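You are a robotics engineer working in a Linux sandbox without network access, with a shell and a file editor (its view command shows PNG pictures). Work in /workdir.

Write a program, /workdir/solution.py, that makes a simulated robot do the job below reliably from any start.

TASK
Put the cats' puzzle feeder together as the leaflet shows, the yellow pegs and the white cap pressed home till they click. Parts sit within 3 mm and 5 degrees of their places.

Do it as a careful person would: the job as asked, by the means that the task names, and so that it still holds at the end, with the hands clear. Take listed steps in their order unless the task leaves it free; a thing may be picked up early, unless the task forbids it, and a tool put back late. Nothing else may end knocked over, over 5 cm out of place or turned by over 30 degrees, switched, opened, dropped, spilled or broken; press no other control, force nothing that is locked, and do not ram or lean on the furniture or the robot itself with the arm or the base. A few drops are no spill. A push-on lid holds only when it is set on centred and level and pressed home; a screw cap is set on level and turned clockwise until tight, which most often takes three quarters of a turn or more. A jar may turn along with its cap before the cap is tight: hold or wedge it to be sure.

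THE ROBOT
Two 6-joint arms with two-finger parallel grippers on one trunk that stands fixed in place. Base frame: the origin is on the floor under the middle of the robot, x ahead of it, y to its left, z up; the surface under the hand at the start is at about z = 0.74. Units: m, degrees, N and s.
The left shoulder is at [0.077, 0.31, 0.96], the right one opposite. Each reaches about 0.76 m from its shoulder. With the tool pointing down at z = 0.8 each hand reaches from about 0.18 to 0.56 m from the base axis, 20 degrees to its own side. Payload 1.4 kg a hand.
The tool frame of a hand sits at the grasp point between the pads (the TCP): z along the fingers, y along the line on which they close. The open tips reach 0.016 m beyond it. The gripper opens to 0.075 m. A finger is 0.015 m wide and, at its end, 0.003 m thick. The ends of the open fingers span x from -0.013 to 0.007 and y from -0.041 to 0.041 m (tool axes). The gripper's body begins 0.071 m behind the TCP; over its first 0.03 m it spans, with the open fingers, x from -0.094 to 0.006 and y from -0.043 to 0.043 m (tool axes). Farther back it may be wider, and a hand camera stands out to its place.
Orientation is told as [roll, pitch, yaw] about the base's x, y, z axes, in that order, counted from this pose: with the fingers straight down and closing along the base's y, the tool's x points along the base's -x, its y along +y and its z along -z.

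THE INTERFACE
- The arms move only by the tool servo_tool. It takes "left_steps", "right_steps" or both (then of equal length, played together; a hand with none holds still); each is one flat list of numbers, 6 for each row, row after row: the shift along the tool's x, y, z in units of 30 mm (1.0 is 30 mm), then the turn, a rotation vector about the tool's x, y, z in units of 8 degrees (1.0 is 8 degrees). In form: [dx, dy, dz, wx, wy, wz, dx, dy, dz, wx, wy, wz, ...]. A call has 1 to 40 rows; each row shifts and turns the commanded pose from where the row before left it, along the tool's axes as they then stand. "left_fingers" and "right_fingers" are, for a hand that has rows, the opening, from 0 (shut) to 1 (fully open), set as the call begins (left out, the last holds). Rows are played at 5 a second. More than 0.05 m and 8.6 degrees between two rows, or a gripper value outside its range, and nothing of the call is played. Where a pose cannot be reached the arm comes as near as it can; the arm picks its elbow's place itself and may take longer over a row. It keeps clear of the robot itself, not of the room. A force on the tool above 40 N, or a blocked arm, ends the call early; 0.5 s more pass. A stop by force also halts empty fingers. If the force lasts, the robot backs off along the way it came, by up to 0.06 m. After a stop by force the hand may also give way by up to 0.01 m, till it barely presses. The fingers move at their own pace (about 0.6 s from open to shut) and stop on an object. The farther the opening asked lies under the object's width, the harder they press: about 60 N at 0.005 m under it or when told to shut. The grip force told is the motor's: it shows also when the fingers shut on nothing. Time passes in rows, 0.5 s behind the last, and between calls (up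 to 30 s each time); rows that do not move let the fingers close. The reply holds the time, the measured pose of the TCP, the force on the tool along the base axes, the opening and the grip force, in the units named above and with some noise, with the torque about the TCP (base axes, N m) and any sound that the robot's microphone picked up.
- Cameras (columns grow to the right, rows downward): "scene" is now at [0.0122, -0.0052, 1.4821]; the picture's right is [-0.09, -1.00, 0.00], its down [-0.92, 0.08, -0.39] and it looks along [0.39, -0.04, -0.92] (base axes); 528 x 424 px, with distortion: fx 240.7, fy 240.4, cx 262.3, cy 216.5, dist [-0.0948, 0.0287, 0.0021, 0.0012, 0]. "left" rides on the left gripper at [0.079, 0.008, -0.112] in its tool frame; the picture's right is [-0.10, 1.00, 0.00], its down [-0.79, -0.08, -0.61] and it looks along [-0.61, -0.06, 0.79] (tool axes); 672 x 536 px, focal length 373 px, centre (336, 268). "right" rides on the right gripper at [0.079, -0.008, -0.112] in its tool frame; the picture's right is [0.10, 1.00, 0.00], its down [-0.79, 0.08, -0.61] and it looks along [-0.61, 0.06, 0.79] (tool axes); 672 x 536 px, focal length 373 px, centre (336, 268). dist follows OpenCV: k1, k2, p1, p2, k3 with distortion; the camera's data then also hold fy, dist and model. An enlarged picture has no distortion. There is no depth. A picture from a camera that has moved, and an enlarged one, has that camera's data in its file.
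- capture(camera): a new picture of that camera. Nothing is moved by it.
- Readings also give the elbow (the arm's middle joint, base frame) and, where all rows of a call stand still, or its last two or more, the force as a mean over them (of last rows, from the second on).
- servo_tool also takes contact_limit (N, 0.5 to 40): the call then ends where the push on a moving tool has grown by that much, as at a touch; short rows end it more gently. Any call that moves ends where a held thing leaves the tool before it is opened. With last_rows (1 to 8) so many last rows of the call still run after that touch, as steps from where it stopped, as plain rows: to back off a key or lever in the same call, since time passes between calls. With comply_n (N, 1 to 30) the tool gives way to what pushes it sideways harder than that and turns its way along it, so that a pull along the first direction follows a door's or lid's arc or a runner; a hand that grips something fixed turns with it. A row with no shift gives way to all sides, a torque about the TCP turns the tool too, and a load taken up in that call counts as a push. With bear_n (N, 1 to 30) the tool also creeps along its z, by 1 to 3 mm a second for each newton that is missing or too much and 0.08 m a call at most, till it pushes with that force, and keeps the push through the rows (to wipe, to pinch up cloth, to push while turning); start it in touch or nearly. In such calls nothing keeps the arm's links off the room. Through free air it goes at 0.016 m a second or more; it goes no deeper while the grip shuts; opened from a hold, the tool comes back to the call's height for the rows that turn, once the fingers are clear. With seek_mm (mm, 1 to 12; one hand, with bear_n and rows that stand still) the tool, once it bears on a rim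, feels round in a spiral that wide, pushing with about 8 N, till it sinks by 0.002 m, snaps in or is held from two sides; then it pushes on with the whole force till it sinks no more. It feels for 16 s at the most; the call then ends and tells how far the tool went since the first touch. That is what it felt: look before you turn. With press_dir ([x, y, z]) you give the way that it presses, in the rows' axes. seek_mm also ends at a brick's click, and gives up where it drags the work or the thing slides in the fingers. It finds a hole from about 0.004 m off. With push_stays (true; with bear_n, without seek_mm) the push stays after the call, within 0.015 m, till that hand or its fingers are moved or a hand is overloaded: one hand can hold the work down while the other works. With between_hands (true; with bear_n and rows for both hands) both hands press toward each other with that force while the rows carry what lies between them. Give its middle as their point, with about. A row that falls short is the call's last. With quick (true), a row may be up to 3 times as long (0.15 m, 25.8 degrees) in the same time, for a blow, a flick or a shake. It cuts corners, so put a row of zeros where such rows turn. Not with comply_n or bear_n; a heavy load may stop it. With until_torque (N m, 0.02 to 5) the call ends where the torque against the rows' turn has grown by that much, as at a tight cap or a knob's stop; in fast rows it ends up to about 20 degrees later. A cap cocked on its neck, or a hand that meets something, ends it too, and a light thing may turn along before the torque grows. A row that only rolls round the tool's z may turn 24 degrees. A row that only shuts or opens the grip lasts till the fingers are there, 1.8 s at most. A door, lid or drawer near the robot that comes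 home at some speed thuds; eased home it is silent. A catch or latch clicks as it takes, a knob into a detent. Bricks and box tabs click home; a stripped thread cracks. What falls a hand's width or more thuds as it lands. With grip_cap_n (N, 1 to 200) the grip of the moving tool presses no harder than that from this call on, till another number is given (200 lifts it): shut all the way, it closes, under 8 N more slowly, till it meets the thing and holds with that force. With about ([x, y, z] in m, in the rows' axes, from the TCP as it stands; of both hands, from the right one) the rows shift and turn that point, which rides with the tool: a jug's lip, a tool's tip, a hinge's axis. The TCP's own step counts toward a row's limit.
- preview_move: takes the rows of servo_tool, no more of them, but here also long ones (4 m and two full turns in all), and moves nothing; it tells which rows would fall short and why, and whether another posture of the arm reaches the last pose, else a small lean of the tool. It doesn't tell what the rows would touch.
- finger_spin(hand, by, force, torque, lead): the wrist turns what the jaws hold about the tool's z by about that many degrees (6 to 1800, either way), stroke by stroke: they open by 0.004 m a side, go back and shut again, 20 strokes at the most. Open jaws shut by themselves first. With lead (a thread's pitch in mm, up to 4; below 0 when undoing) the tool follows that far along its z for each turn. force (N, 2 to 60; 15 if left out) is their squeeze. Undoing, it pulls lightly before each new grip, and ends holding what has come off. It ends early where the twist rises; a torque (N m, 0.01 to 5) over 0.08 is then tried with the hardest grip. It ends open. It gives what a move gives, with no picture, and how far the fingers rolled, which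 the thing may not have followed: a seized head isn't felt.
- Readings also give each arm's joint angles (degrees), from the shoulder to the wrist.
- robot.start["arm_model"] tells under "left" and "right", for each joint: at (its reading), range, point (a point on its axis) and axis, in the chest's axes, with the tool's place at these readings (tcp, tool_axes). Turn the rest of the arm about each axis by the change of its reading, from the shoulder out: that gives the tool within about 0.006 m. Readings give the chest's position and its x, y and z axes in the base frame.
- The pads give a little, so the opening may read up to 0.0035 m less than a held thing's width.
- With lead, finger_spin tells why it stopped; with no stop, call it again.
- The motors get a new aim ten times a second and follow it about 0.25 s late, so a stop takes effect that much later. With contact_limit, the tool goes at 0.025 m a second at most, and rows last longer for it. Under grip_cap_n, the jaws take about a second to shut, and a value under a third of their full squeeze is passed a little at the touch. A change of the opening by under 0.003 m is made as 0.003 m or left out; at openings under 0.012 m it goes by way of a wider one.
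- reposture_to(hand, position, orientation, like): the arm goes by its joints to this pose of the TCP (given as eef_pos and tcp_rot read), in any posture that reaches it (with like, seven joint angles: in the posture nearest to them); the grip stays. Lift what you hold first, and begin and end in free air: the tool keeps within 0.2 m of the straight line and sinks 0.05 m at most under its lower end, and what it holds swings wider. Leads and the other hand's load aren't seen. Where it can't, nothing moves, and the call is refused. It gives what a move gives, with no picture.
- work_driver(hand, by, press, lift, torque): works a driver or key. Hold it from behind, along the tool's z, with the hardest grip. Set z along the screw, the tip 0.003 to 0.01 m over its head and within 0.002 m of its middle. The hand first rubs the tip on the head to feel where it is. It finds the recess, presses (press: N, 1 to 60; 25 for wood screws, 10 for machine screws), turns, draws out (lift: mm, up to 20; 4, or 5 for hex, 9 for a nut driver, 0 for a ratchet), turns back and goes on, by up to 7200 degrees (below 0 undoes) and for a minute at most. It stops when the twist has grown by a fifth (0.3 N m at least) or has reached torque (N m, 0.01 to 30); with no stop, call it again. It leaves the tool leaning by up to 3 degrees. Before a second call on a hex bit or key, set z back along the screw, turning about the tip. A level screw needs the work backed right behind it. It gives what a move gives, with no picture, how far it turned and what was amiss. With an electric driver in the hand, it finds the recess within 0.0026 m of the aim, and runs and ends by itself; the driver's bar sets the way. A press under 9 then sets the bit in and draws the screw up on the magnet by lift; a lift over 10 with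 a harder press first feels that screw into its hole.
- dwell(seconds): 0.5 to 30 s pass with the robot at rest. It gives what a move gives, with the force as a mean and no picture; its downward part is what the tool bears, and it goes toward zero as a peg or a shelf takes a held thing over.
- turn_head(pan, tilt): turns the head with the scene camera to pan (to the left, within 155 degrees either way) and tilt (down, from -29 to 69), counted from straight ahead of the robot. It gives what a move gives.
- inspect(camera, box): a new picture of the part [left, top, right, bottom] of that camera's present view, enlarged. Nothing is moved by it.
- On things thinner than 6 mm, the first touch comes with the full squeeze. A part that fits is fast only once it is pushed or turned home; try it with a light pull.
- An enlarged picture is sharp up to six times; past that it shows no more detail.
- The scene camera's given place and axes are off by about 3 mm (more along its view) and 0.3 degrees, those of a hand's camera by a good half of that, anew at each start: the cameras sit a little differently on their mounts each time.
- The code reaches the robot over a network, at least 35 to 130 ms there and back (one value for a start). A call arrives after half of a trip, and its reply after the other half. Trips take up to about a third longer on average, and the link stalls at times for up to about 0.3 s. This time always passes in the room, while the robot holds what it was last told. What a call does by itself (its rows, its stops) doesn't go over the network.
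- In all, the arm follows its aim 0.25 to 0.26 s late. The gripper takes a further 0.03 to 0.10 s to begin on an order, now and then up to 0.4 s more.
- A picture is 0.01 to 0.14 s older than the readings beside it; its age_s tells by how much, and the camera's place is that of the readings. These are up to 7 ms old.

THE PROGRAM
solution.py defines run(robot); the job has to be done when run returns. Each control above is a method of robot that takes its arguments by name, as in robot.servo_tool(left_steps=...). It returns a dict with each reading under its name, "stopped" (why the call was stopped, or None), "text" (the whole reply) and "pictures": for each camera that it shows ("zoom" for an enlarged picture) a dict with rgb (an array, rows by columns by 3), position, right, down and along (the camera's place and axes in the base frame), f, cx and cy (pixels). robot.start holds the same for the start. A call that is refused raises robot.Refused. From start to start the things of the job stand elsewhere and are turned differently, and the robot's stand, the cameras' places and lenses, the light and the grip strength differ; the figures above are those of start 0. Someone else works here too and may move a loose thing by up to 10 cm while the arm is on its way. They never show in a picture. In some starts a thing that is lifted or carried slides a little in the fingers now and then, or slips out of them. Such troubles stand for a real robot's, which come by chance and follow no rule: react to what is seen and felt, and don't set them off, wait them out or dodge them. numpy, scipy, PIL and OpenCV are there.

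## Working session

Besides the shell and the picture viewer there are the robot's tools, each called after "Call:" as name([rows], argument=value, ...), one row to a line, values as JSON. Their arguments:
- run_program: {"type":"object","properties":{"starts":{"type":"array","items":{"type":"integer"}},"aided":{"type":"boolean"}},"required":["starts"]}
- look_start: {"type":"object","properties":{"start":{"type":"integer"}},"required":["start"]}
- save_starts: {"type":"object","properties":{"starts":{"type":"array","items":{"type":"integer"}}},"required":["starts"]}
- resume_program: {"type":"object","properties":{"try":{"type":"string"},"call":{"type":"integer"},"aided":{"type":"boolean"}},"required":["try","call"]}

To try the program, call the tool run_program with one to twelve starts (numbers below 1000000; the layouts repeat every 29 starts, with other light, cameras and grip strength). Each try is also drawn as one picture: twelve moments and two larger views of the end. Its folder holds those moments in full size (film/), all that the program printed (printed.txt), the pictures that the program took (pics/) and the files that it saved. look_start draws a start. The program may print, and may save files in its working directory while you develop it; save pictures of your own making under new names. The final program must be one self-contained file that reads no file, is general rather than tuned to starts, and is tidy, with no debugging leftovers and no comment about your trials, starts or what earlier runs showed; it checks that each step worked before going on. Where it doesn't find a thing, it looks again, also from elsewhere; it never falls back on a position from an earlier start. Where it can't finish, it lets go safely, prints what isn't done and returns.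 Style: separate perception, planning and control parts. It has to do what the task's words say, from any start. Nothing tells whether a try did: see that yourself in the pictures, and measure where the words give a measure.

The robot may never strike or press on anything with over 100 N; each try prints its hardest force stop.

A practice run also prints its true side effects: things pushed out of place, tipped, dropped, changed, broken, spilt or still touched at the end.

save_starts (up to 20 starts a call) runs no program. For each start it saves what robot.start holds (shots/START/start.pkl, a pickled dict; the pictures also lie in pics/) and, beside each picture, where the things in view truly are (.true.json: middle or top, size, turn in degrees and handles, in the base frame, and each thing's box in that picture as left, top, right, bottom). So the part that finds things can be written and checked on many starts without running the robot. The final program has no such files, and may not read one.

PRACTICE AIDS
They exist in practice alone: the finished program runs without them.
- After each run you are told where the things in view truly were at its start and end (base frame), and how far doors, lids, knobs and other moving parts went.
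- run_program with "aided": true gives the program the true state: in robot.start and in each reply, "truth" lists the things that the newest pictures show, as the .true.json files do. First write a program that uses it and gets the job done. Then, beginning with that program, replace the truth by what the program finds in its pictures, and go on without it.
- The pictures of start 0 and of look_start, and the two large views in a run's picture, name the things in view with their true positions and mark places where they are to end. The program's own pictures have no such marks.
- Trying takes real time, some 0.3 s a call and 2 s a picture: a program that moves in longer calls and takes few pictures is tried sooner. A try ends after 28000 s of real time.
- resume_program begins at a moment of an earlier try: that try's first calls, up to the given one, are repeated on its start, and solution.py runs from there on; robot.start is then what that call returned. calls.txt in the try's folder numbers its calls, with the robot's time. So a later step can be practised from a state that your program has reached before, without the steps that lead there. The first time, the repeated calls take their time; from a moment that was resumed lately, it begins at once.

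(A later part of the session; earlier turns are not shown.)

View /workdir/v/m.png

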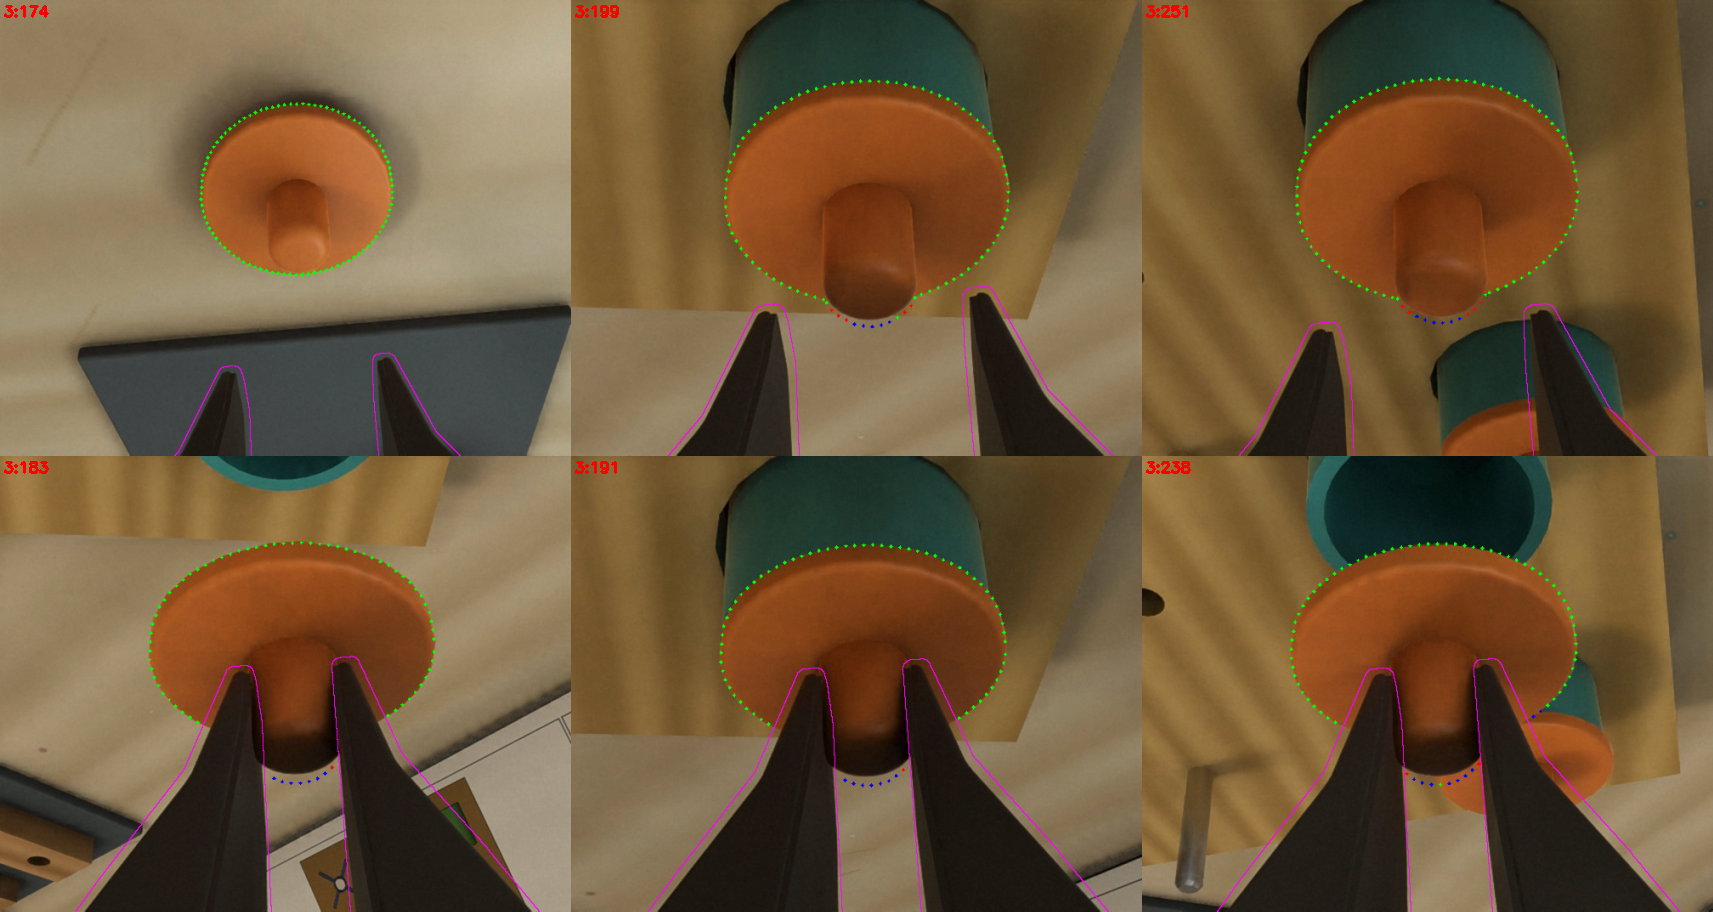

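```bash
cd /workdir && wc -l src/*.py && cat src/c_things.py
```

```text
   121 src/a_geometry.py
    90 src/b_robot.py
   174 src/c_things.py
   319 src/d_vision.py
   380 src/e_finding.py
   188 src/f_hands.py
   542 src/g_planning.py
   495 src/h_control.py
  2309 total
# ======================================================================================================================
# Models: the feeder and its parts
# ======================================================================================================================

def ring(radius, z, count=32, middle=(0, 0)):
    a = (np.arange(count) + 0.5) * 2 * np.pi / count
    return np.c_[middle[0] + radius * np.cos(a), middle[1] + radius * np.sin(a), np.full(count, z)]


def lathe(*profile, middle=(0, 0), count=32):
    """A convex round piece from (radius, height) pairs in millimetres."""
    return np.vstack([ring(r / 1000, z / 1000, count, middle) for r, z in profile])


def prism(corners, half_length):
    """A convex piece from (x, z) corners in millimetres, drawn out along y."""
    return np.array([(x, y, z) for x, z in corners for y in (-half_length, half_length)]) / 1000


def surface_points(pieces, spacing):
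    """Points all over the faces of convex pieces, about that far apart, with the pieces' corners."""
    points = []
    for piece in pieces:
        for a, b, c in piece[ConvexHull(piece).simplices]:
            count = int(max(np.linalg.norm(b - a), np.linalg.norm(c - a), np.linalg.norm(c - b)) / spacing * 1.5) + 1
            i, j = np.tril_indices(count + 1)
            points.append(a + np.outer(count - i, b - a) / count + np.outer(j, c - a) / count)
    points = np.vstack(list(pieces) + points)
    return points[np.unique(np.rint(points / spacing), axis=0, return_index=True)[1]]


def tunnel_pieces():
    arc = np.radians(np.linspace(0, 180, 13))
    wall = [[(r * np.cos(a), 2.5 + r * np.sin(a)) for r in (23.2, 26.5)] for a in arc]
    pieces = [prism(a + b, 28) for a, b in zip(wall[:-1], wall[1:])]
    for s in (1, -1):
        pieces.append(prism([(s * x, z) for x in (23.2, 26.5) for z in (-17, 2.5)], 28))
        pieces.append(prism([(s * x, z) for x, z in ((17.5, -17), (26.5, -17), (17.5, -12), (23.2, -8))], 28))
    return pieces + [lathe((1.8, -29), (3.5, -27), (3.5, -17), middle=(s * 0.0215, 0), count=16) for s in (1, -1)]


def spinner_pieces():
    paddle = np.vstack([block((-38, -1, -13.5), (38, 1, 2.6)), block((-37, -2, -13.5), (37, 2, 2.6)),
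                        block((-37, -1, -14.5), (37, 1, 3.6))])
    return [lathe((11.1, -14.5), (11.1, 14.5)), paddle, paddle @ rot(Z, 90)]


@dataclass(eq=False)
class Kind:
    """A sort of part. Its frame lies in the middle of its bounding box, with z up as it sits on the feeder."""
    name: str
    pieces: list  # convex pieces
    colour: tuple  # hue, hue tolerance, least saturation; None for white
    area: float  # the least area that it shows
    depth: float  # how far it goes in or on
    capture: float  # from how far off its chamfers lead it in
    clicks: bool = False
    rims: tuple = ()  # circles: radius, height, facing up (1) or down (-1), darker (1) or lighter (-1) within
    period: int = 0  # the turn about z after which it looks the same; 0 for round parts

    def __post_init__(self):
        self.skin = surface_points(self.pieces, 0.003)
        self.radius = np.linalg.norm(self.skin, axis=1).max()
        self.bottom = self.skin[:, 2].min()


CUP = Kind("cup", [lathe((21.5, -18), (23, -16.5), (23, 18))], (180, 22, 0.42), 16e-4, 0.014, 0.002,
           rims=((0.0197, 0.018, 1, 1),))
LID = Kind("lid", [lathe((18, -14.5), (19.5, -9.5)), lathe((24, -9.5), (24, -6.5), (23, -5.5)),
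                   lathe((7.5, -6), (7.3, 12), (5, 14.5))], (21, 7, 0.46), 12e-4, 0.0075, 0.002)
TUNNEL = Kind("tunnel", tunnel_pieces(), (102, 28, 0.35), 12e-4, 0.012, 0.002, period=180)
PEG = Kind("peg", [lathe((3.3, -29), (4.5, -27), (4.5, -17)), lathe((8, -17), (7.2, 26.8), (5.2, 29))],
           (49, 7, 0.58), 5e-4, 0.012, 0.0015, clicks=True)
SPINNER = Kind("spinner", spinner_pieces(), (219, 20, 0.45), 12e-4, 0.040, 0.002,
               rims=((0.0046, 0.014, 1, 1), (0.0046, -0.014, -1, 1)), period=90)
CAP = Kind("cap", [lathe((9, -9), (9, 7), (8.4, 8.4), (7, 9))], None, 2e-4, 0.010, 0.0015, clicks=True,
           rims=((0.0043, -0.009, -1, 1), (0.009, -0.009, -1, -1), (0.0085, 0.0083, 1, -1)))
KINDS = (CUP, LID, TUNNEL, PEG, SPINNER, CAP)

# The board's frame lies under its middle, with x along the row of wells.
BOARD_HALF, BOARD_TOP = np.array([0.15, 0.10]), 0.026
WELLS = [(-0.09, 0.055), (0.0, 0.055), (0.09, 0.055)]
PEG_HOLES = [(-0.028, -0.022), (0.024, -0.022), (-0.028, -0.074), (0.024, -0.074)]
TUNNEL_HOLES = [(-0.1215, -0.048), (-0.0785, -0.048)]
AXLE = (0.098, -0.048)
WELL_RADIUS, PEG_HOLE_RADIUS, TUNNEL_HOLE_RADIUS = 0.0237, 0.00475, 0.00395
AXLE_PIECE = lathe((4, 26), (4, 65), (3, 66), middle=AXLE, count=16)
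BOARD_PIECE = box_corners((*-BOARD_HALF, 0), (*BOARD_HALF, BOARD_TOP))

# The trays that the parts come on; the larger one bears a rack for the pegs and a stand for the tunnel.
TABLE = 0.74
CUP_TRAY = [block((-125, -80, 0), (125, 80, 6))]
SPINNER_TRAY = [block((-125, -85, 0), (125, 85, 6)), block((-110, 37, 6), (110, 65, 20)),
                block((50, -72, 6), (110, 2, 20))]


@dataclass(eq=False)
class Part:
    """A part at a pose."""
    kind: Kind
    pose: np.ndarray
    score: float = 1.0
    sunk: float = -1.0  # how much of its foot is hidden in a hole

    @property
    def position(self):
        return self.pose[:3, 3]

    @property
    def tilt(self):
        return angle_between(self.pose[:3, 2], Z)

    @property
    def foot(self):
        return apply(self.pose, self.kind.bottom * Z)

    @property
    def entry(self):
        """Where the foot of a part that is seated so begins to go in."""
        return self.foot + self.kind.depth * Z

    def pieces(self):
        return [apply(self.pose, piece) for piece in self.kind.pieces]

    def skin(self):
        return apply(self.pose, self.kind.skin)

    def within(self, frame):
        """The same part, with its pose taken as relative to that frame."""
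        return replace(self, pose=frame @ self.pose)


def seats(kind, middles, z, yaw=0):
    sunk = -1 if kind in (SPINNER, CAP) else kind.depth
    return [Part(kind, pose(rot(Z, yaw), (*middle, z)), sunk=sunk) for middle in middles]


# Where the parts end, in the board's frame and in the leaflet's order.
SEATS = (seats(CUP, WELLS, 0.030) + seats(LID, WELLS, 0.055) + seats(TUNNEL, [np.mean(TUNNEL_HOLES, 0)], 0.043)
         + seats(PEG, PEG_HOLES, 0.043) + seats(SPINNER, [AXLE], 0.0405, 45) + seats(CAP, [AXLE], 0.065))


def turn_apart(kind, a, b):
    """The angle between two orientations of a part, its symmetry allowed for."""
    if not kind.period:
        return angle_between(a[:3, 2], b[:3, 2])
    return min(gap(a, b @ pose(rot(Z, yaw)))[1] for yaw in range(0, 360, kind.period))


def spun(tilts, step, end=360):
    return [rot(Z, yaw) @ tilt for tilt in tilts for yaw in range(0, end, step)]


def resting_turns(kind):
    """The orientations in which a part rests on a flat top."""
    upright, flipped = [np.eye(3)], [rot(X, 180)]
    if kind is PEG:
        return spun([rot(X, 90)], 12)
    if kind is SPINNER:
        return spun(upright, 10, 90) + spun([rot(X, 90) @ rot(Z, 45), rot(X, 157) @ rot(Z, 45)], 20)
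    if kind is TUNNEL:
        return spun([rot(X, 23), rot(X, 90), rot(Y, 90)], 15)
    if kind is LID:
        return upright + spun([rot(X, 132)], 30)
    return upright + flipped + spun([rot(X, 90)], 15)


def likely_turns(kind):
    """The orientations in which a part may be found: also standing in holes, or propped on an edge."""
    others = {PEG: [np.eye(3)], TUNNEL: spun([np.eye(3), rot(X, 180)], 15, 180), LID: spun([rot(X, 17)], 30),
              SPINNER: spun([rot(X, 180)], 10, 90)}
    return resting_turns(kind) + others.get(kind, [])
```

```bash
cd /workdir && cat src/h_control.py
```

```text
# ======================================================================================================================
# Control: the head and the arms
# ======================================================================================================================

class Setback(Exception):
    """A step didn't work."""


class Head:
    """The scene camera."""
    TILT = 57
    FIELD = box_corners((0.19, -0.66, TABLE), (SHELVES, 0.66, TABLE + 0.06))

    def __init__(self, robot):
        self.robot, self.pan, self.tiles, self.correction = robot, None, [], np.eye(4)

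    def turn_to(self, pan):
        """Turns the head, and lays out the tiles that cover the table in its picture."""
        self.robot.turn_head(pan=pan, tilt=self.TILT)
        picture = self.robot.capture(camera="scene")["pictures"]["scene"]
        lens = np.array([[picture["f"], 0, picture["cx"]], [0, picture.get("fy", picture["f"]), picture["cy"]], Z])
        pixels = cv2.projectPoints(apply(inverse(camera_pose(picture)), self.FIELD), np.zeros(3), np.zeros(3), lens,
                                   np.array(picture.get("dist", np.zeros(5))))[0][:, 0]
        size = np.array(picture["rgb"].shape[1::-1])
        low, step = np.maximum(pixels.min(0), 2), (np.minimum(pixels.max(0), size - 2) - np.maximum(pixels.min(0), 2)) / (4, 2)
        self.tiles = [np.int32([*(low + step * cell - 2), *(low + step * cell + step + 2)]).tolist()
                      for cell in itertools.product(range(4), range(2))]
        self.pan = pan

    def overview(self, pan=0):
        if pan != self.pan:
            self.turn_to(pan)
        picture = stitch([self.robot.inspect(camera="scene", box=box)["pictures"]["zoom"] for box in self.tiles])
        camera = camera_pose(picture) @ self.correction
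        wood = plan_view(View.of(picture, camera), TABLE)[25:140, 50:-50]
        return View.of(picture, camera, white_balance(wood.reshape(-1, 3)))


class Arm:
    """One arm. It is moved by the true poses of its tool, and looks through its hand's camera."""

    def __init__(self, robot, side):
        self.robot, self.side, self.model = robot, side, ArmModel(side)
        self.take_in(robot.start)
        picture = robot.start["pictures"][side]
        self.given_mount = self.mount = inverse(self.read) @ camera_pose(picture)
        self.lens, self.gains = View.of(picture, self.mount), np.ones(3)
        self.held = None  # the part in the fingers, in the tool's frame

    def take_in(self, reply):
        roll, pitch, yaw = reply[self.side + "_tcp_rot"]
        self.read = pose(rot(Z, yaw) @ rot(Y, pitch) @ rot(X, roll) @ DOWN, reply[self.side + "_eef_pos"])
        self.width = reply[self.side + "_grip_width"]

    @property
    def tool(self):
        return self.model.true(self.read)

    @property
    def eye(self):
        return (self.tool @ self.mount)[:3, 3]

    @property
    def load(self):
        """The held part, in the base frame."""
        return self.held.within(self.tool)

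    def play(self, poses, width=None, **options):
        """Moves the tool by the steps between read poses. Returns the robot's reply."""
        steps = inverse(poses[:-1]) @ poses[1:]
        rows = np.c_[steps[:, :3, 3] / 0.03, np.degrees(rotvec_of(steps[:, :3, :3])) / 8]
        if width is not None:
            options[self.side + "_fingers"] = float(np.clip(width / OPEN, 0, 1))
        for first in range(0, len(rows), 40):
            reply = self.robot.servo_tool(**{self.side + "_steps": rows[first:first + 40].ravel().tolist()}, **options)
            self.take_in(reply)
            if reply["stopped"]:
                raise Setback(f"the {self.side} arm was stopped: {reply['stopped']}")
        if self.held and self.width < 0.0015:
            raise Setback(f"the {self.held.kind.name} slipped out")
        return reply

    def stay(self, rows, width=None, **options):
        return self.play(np.array([self.read] * (rows + 1)), width, **options)

    def go(self, goal, step=0.02, width=None):
        """Moves in a straight line."""
        self.play(blend(self.read, self.model.read(goal), step), width)

    def shift(self, offset, step=0.01):
        self.go(shifted(self.tool, offset), step)

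    def rise(self, height, direction=Z):
        """Draws back by that much. After a push, the first of the way only takes the load off."""
        goal = shifted(self.tool, height * direction)
        for _ in range(3):
            if (goal - self.tool)[:3, 3] @ direction > 0.01:
                self.go(goal, 0.012)

    def close_in(self, offset):
        """A step down that makes up for most of a small error aside; all of it would overshoot."""
        self.shift(offset * (0.7, 0.7, 1), 0.007)

    def swing(self, goal, width=None):
        self.play(joint_way(self.side, self.read, self.model.read(goal)), width)

    def travel(self, goal, relief, width=None):
        """Goes up as far as needed, across, and down to the goal."""
        points = hand_points(max(self.width, width or 0))[::2]
        if self.held:
            points = np.vstack([points, self.held.skin()[::5]])
        level = clear_level(self.model, self.tool, goal, relief, points)
        if level > self.tool[2, 3] + 0.004:
            self.shift((level - self.tool[2, 3]) * Z, 0.03)
        self.swing(raised(goal, max(level - goal[2, 3], 0)), width)
        if level > goal[2, 3] + 0.004:
            self.go(goal, 0.03)

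    @property
    def parking(self):
        """The pose beside the table in which the arm is out of the way and out of the head's view."""
        return self.model.true(forward(np.array([70 * SIDE[self.side], 0, 95, 75, 0, 0]), self.side))

    def grip(self, width):
        """Shuts the fingers on something of about that width."""
        self.stay(3, 0.0)
        if not -0.0045 < self.width - width < 0.004 or self.width < 0.0015:
            raise Setback(f"the {self.side} fingers shut to {self.width:.4f} m instead of {width:.4f} m")

    def let_go(self):
        self.held = None
        self.stay(2, self.width + RELEASE)

    def press(self, force, rows):
        """Bears straight down with that force. Tells whether something clicked."""
        return "snap" in self.stay(rows, bear_n=force, press_dir=(-self.tool[2, :3]).tolist())["text"]

    def look(self, point=None, radius=0.0):
        """A picture, enlarged round a point if one is given, and the pixels in it that the hand hides."""
        if point is None:
            picture = self.robot.capture(camera=self.side)["pictures"][self.side]
        else:
            point = apply(inverse(self.tool), point)
            half = np.clip(radius * self.lens.scale(point), 50, 260) * np.array([1.25, 1])
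            middle = np.clip(self.lens.project(point), half, self.lens.size - half)
            box = np.int32([*(middle - half), *(middle + half)]).tolist()
            picture = self.robot.inspect(camera=self.side, box=box)["pictures"]["zoom"]
        self.read = camera_pose(picture) @ inverse(self.given_mount)
        view = View.of(picture, self.tool @ self.mount, self.gains)
        return view, hand_mask(view, self.tool, self.width + 0.0015 * bool(self.held))

    def calibrate_camera(self):
        """Finds the camera's colour cast and its true place on the hand, by looking at the fingers over the table."""
        for y in (0.27, 0.33, 0.21):
            self.swing(pose(rot(Z, 20 * SIDE[self.side]) @ rot(Y, -5) @ DOWN, (0.22, y * SIDE[self.side], 0.93)), OPEN)
            view, _ = self.look()
            gains = white_balance(view.rgb[:200, 150:520].reshape(-1, 3))
            self.gains = self.gains * gains
            offset = find_fingers(replace(view, rgb=view.rgb * np.float32(gains), camera=self.mount), self.width)
            if offset is not None:
                self.mount = shifted(self.mount, -offset)
                return

    def find_board(self, scene, board, slack):
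        """Looks at the board near where it is expected, and learns from it how far off the arm is.

        slack scales how far the board itself may be from there. Returns the board's pose.
        """
        view, hidden = self.look()
        parts = [p for p in scene.loose if view.local(p.position)[2] > 0.05] + ([self.load] if self.held else [])
        hidden |= view.cover([piece for part in parts for piece in part.pieces()], 5)
        tool, origin = self.tool, board[:3, 3]
        spread = self.model.spread(self.read, origin) + spread_of((0.002 * slack, 0.002 * slack, 0.0004), (0.1, 0.1, 0.5 * slack))
        seen, remaining, share = spot_board(view, board, scene.seated, hidden, spread)
        surprise = twist_between(board, seen)
        if share < 0.45:
            raise Setback(f"the {self.side} hand doesn't see the board where it was")
        if surprise @ np.linalg.solve(spread, surprise) < 40:
            self.model.learn(self.read, board, seen, spread, remaining)
        return self.tool @ inverse(tool) @ seen

    def find_part(self, part, spread):
        """Looks for a part near where it is expected."""
        view, hidden = self.look(part.position, part.kind.radius + 0.03)
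        seen = spot_part(view, part, hidden, spread)
        if seen.score < 0.5:
            raise Setback(f"the {self.side} hand doesn't see the {part.kind.name} where it was")
        return seen

    def check_part(self, part, spread, cover=()):
        """Measures a part that has just been seen or placed; cover is what else hides it."""
        view, hidden = self.look(part.position, part.kind.radius + 0.012)
        return polish(view, part, hidden | view.cover(cover, 12), spread, (0.005, 0.003, 0.002, 0.001, 0.0006))

    def check_held(self, slack):
        """Measures how the held part sits in the fingers."""
        view, hidden = self.look(self.load.position, self.held.kind.radius + 0.012)
        self.held = spot_held(view, self.tool, self.held, hidden, slack)


# ======================================================================================================================
# Control: the steps of the job
# ======================================================================================================================

LOOKING_HEIGHT = 0.045  # from how far above its grip a hand first looks at a thing


def pick_up(arm, pick, relief):
    """Takes a loose part. If it lies otherwise than planned for, returns its pose and leaves it."""
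    part = pick.part
    arm.travel(raised(pick.tool, LOOKING_HEIGHT), relief, pick.opening)
    seen = arm.find_part(part, spread_of((0.008, 0.008, 0.003), 6))
    if np.linalg.norm(seen.position - part.position) > 0.018:
        return pose(seen.pose[:3, :3], (*seen.position[:2], part.position[2]))
    if turn_apart(part.kind, seen.pose, part.pose) > 14:
        return pose(seen.pose[:3, :3], part.position)
    goal = motion_onto(part, seen) @ pick.tool
    up, aside = way_in(goal), -pick.scoop * goal[:3, 1]
    arm.go(shifted(goal, 0.024 * up + aside))
    closer = arm.check_part(seen, spread_of((0.003, 0.003, 0.002), 2))
    if closer.score < 0.35:
        raise Setback(f"the {part.kind.name} has moved")
    goal = shifted(goal, closer.position - seen.position)
    arm.close_in(goal[:3, 3] + 0.010 * up + aside - arm.tool[:3, 3])
    arm.shift(goal[:3, 3] - 0.001 * up - arm.tool[:3, 3], 0.005)
    arm.grip(pick.grip.width)
    arm.held = gripped(closer, arm.tool, pick.grip)
    arm.rise(0.045)
    arm.check_held(1.5)
    return None


def put_down(arm, move, relief):
    arm.travel(raised(move.tool, 0.03), relief)
    arm.go(raised(move.tool, 0.002), 0.01)
    arm.press(2, 3)
    arm.let_go()
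    arm.rise(0.05, way_in(arm.tool))


def hand_over(giver, taker, move, relief):
    """Passes the held part on. Each hand comes in from its own side."""
    taking = move.taking
    waiting = backed(move.tool @ taking.tool, 0.045)
    giver.travel(shifted(move.tool, 0.07 * SIDE[giver.side] * Y), relief)
    taker.travel(shifted(waiting, 0.06 * SIDE[taker.side] * Y), relief, taking.opening)
    giver.go(move.tool)
    giver.check_held(1)
    taker.go(backed(giver.load.pose @ taking.grip.tool, 0.05))
    offered = giver.load
    seen = taker.find_part(offered, spread_of(0.007, 3))
    goal = motion_onto(offered, seen) @ offered.pose @ taking.grip.tool
    taker.go(backed(goal, 0.024))
    fingers = [apply(motion_onto(offered, seen) @ giver.tool, piece) for piece in hand_pieces(giver.width)]
    closer = taker.check_part(seen, spread_of(0.003, 2), fingers)
    goal = shifted(goal, closer.position - seen.position)
    for distance in (0.008, 0):
        taker.go(backed(goal, distance), 0.008)
    held = gripped(closer, taker.tool, taking.grip)
    taker.grip(taking.grip.width)
    taker.held = held
    giver.let_go()
    giver.go(backed(giver.tool, 0.05), 0.015)
    giver.shift(0.08 * SIDE[giver.side] * Y, 0.03)
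    giver.travel(giver.parking, relief)
    taker.check_held(1.5)


class Insertion:
    """Brings a held part to its seat: it lands it, sees whether it is over its opening, and only then presses."""
    ATTEMPTS = 8

    def __init__(self, arm, planner, seat):
        self.arm, self.planner, self.scene, self.seat, self.kind = arm, planner, planner.scene, seat, seat.kind
        self.board, self.bias = self.scene.board, np.zeros(3)

    @property
    def goal(self):
        return self.seat.within(self.board)

    def measure(self, slack):
        if self.seat.sunk > 0:
            self.arm.held.sunk = min(self.goal.entry[2] - self.arm.load.foot[2], self.seat.sunk)
        self.arm.check_held(slack)
        self.board = self.arm.find_board(self.scene, self.board, slack)
        if gap(self.board, self.scene.board)[0] > 0.02:
            raise Setback("the board has moved")

    def hover(self):
        """Brings the part high over its seat. Tells whether it still sits in the fingers as it did."""
        arm, before = self.arm, self.arm.held
        move = self.planner.seating(arm.side, arm.held, arm.width)
        if not move:
            raise Setback(f"the {self.kind.name} can't be seated as it is held")
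        arm.travel(raised(move.tool, self.kind.depth + 0.048), self.planner.relief)
        self.measure(1)
        return turn_apart(self.kind, before.pose, arm.held.pose) < 10

    def land(self):
        """Comes down in one steady descent, till the part touches or is in."""
        arm = self.arm
        arm.go(shifted(motion_onto(arm.load, self.goal) @ arm.tool, (self.kind.depth + 0.017) * Z + self.bias), 0.015)
        self.measure(0.5)
        for height in (0.007, -0.002):
            arm.close_in(self.goal.entry + self.bias + height * Z - arm.load.foot)
        arm.press(4, 3 if self.kind.clicks else 5)
        self.measure(0.5)

    def press_home(self):
        """Tells whether the part went all the way."""
        if self.kind.clicks:
            return self.arm.press(30, 8)
        self.arm.press(8, 4 + int(self.kind.depth / 0.003))
        self.measure(0.5)
        return self.arm.load.foot[2] - self.goal.foot[2] < max(0.0035, self.kind.depth - 0.014)

    def carry_out(self):
        arm = self.arm
        for _ in range(self.ATTEMPTS):
            if not self.hover():
                continue
            self.land()
            foot, entry = arm.load.foot, self.goal.entry
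            miss = landing_miss(foot, entry, arm.eye)
            log('landed', self.kind.name, 'foot-entry', foot - entry, 'miss', miss, 'tilt', angle_between(arm.load.pose[:3, 2], self.board[:3, 2]))  #dbg
            promising = foot[2] < entry[2] - 0.003 or min(np.linalg.norm([miss[:2], (foot - entry)[:2]], axis=1)) < self.kind.capture + 0.0005
            if promising and self.press_home():
                return self.finish()
            self.bias -= 0.6 * miss * min(1, 0.003 / np.linalg.norm(miss))
            arm.rise(0.04 + entry[2] - arm.load.foot[2])
        raise Setback(f"the {self.kind.name} doesn't go in")

    def finish(self):
        """Lets go, and checks that the part sits in its place."""
        arm = self.arm
        arm.let_go()
        arm.rise(0.045)
        self.scene.seated.append(self.seat)
        self.board = arm.find_board(self.scene, self.board, 1)
        seen = arm.check_part(self.goal, spread_of(0.003, 3))
        log('finish', self.kind.name, seen.position - self.goal.position, turn_apart(self.kind, seen.pose, self.goal.pose), seen.score)  #dbg
        if not self.kind.clicks and (seen.score < 0.4 or np.linalg.norm(seen.position - self.goal.position) > 0.005):
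            self.scene.seated.remove(self.seat)
            raise Setback(f"the {self.kind.name} doesn't sit right")


def drag_board(arm, drag, scene):
    relief = Relief.of(scene)
    arm.travel(raised(drag.tool, 0.055), relief, drag.width + RELEASE)
    board = arm.find_board(scene, scene.board, 1)
    if gap(board, scene.board)[0] > 0.02:
        raise Setback("the board has moved")
    goal = board @ inverse(scene.board) @ drag.tool
    arm.go(raised(goal, 0.02))
    for height in (0.009, 0):
        arm.close_in((raised(goal, height) - arm.tool)[:3, 3])
    arm.grip(drag.width)
    arm.play(arm.model.read(drag.motions @ arm.tool))
    arm.let_go()
    arm.rise(0.05)
    scene.board = drag.motions[-1] @ scene.board


# ======================================================================================================================
# Control: the job
# ======================================================================================================================

class Job:
    """Looks at the table, does the next thing that is due, and looks again."""
    TRIES = 9  # for each seat
    DRAGS = 4

    def __init__(self, robot):
        self.robot, self.head = robot, Head(robot)
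        self.arms = {side: Arm(robot, side) for side in SIDE}
        self.models = {side: arm.model for side, arm in self.arms.items()}
        self.scene, self.drags, self.failed_picks = None, 0, []

    @property
    def seated(self):
        return self.scene.seated if self.scene else []

    def prepare(self):
        """Gets the arms out of the view, and calibrates the cameras and the arms on the board."""
        for arm in self.arms.values():
            arm.calibrate_camera()
            arm.swing(arm.parking)
        for pan in (0, 15, -15):
            view = self.head.overview(pan)
            board = find_board(view, [], view.cover([]))
            if board is not None:
                self.head.correction = level_camera(view, board)
                break
        self.look_round()
        relief = Relief.of(self.scene)
        for arm in self.arms.values():
            for spin, tilt in ((0, 10), (-50, 5), (50, 5), (0, 35)):
                tool = vantage(arm.model, relief, apply(self.scene.board, BOARD_TOP * Z), 0.15, spin, tilt)
                if tool is not None:
                    arm.travel(tool, relief)
                    with suppress(Setback):
                        arm.find_board(self.scene, self.scene.board, 0.2)
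            arm.travel(arm.parking, relief)

    def look_round(self):
        for pan in (0, 15, -15):
            scene = survey(self.head.overview(pan), self.seated)
            if scene:
                self.scene = scene
                return
        raise Setback("the board isn't to be seen")

    def advance(self, seat):
        """Draws the board near if that is due; else takes a part to the seat, or to where that is easier from."""
        if self.drags < self.DRAGS and remoteness(self.scene.board, self.seated) > 0.025:
            drag = plan_drag(self.scene, self.models)
            if drag and remoteness(drag.motions[-1] @ self.scene.board, self.seated) < remoteness(self.scene.board, self.seated) - 0.02:
                self.drags += 1
                return drag_board(self.arms[drag.side], drag, self.scene)
        planner, arm = self.fetch(seat)
        self.scene.loose.remove(planner.part)
        move = planner.onward(arm.side, arm.held, arm.width)
        if isinstance(move, Handover) and move:
            giver, arm = arm, self.arms[move.taking.side]
            hand_over(giver, arm, move, planner.relief)
            move = planner.seating(arm.side, arm.held, arm.width)
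        if not move:
            raise Setback(f"there is no way on with the {seat.kind.name}")
        if isinstance(move, PutDown):
            return put_down(arm, move, planner.relief)
        return Insertion(arm, planner, seat).carry_out()

    def fetch(self, seat):
        """Picks up the part that has the best way to the seat. Returns its planner and the arm."""
        for _ in range(3):
            planners = [Planner(self.scene, part, seat, self.models) for part in self.scene.loose if part.kind is seat.kind]
            if not planners:
                raise Setback(f"no {seat.kind.name} is to be seen")
            planner, pick = choose_pick(planners, self.failed_picks)
            if not pick:
                raise Setback(f"no {seat.kind.name} can be reached")
            self.park(other_side(pick.side))
            self.failed_picks.append(pick.tool)
            otherwise = pick_up(self.arms[pick.side], pick, Relief.of(self.scene))
            self.failed_picks.pop()
            if otherwise is None:
                return planner, self.arms[pick.side]
            planner.part.pose = otherwise
        raise Setback(f"it isn't clear how the {seat.kind.name} lies")

    def park(self, side):
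        arm = self.arms[side]
        if gap(arm.tool, arm.parking)[0] > 0.05:
            arm.travel(arm.parking, Relief.of(self.scene))

    def recover(self, seat):
        """After a setback, sets down whatever the hands hold and gets them clear."""
        for arm in sorted(self.arms.values(), key=lambda a: a.held is not None):
            with suppress(Setback, self.robot.Refused):
                if arm.held and arm.width > 0.0015:
                    arm.rise(0.05)
                    planner = Planner(self.scene, arm.load, seat, self.models)
                    move = planner.put_down(arm.side, arm.held, arm.width)
                    if move:
                        put_down(arm, move, planner.relief)
            with suppress(Setback, self.robot.Refused):
                if gap(arm.tool, arm.parking)[0] > 0.05:
                    arm.let_go()
                    arm.rise(0.04, way_in(arm.tool))
                    self.park(arm.side)

    def carry_out(self):
        self.prepare()
        tries = Counter()
        while (seat := next_seat(self.scene)) and tries[seat] < self.TRIES:
            tries[seat] += 1
            try:
                self.advance(seat)
                for side in SIDE:
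                    self.park(side)
            except (Setback, self.robot.Refused) as trouble:
                print("Setback:", trouble)
                self.recover(seat)
            self.look_round()


def run(robot):
    job = Job(robot)
    try:
        job.carry_out()
    except (Setback, robot.Refused) as trouble:
        print("Stopped:", trouble)
    missing = Counter(seat.kind.name for seat in SEATS if seat not in job.seated)
    print("Not seated: " + ", ".join(f"{count} x {name}" for name, count in missing.items()) if missing else
          "The feeder is put together.")
```

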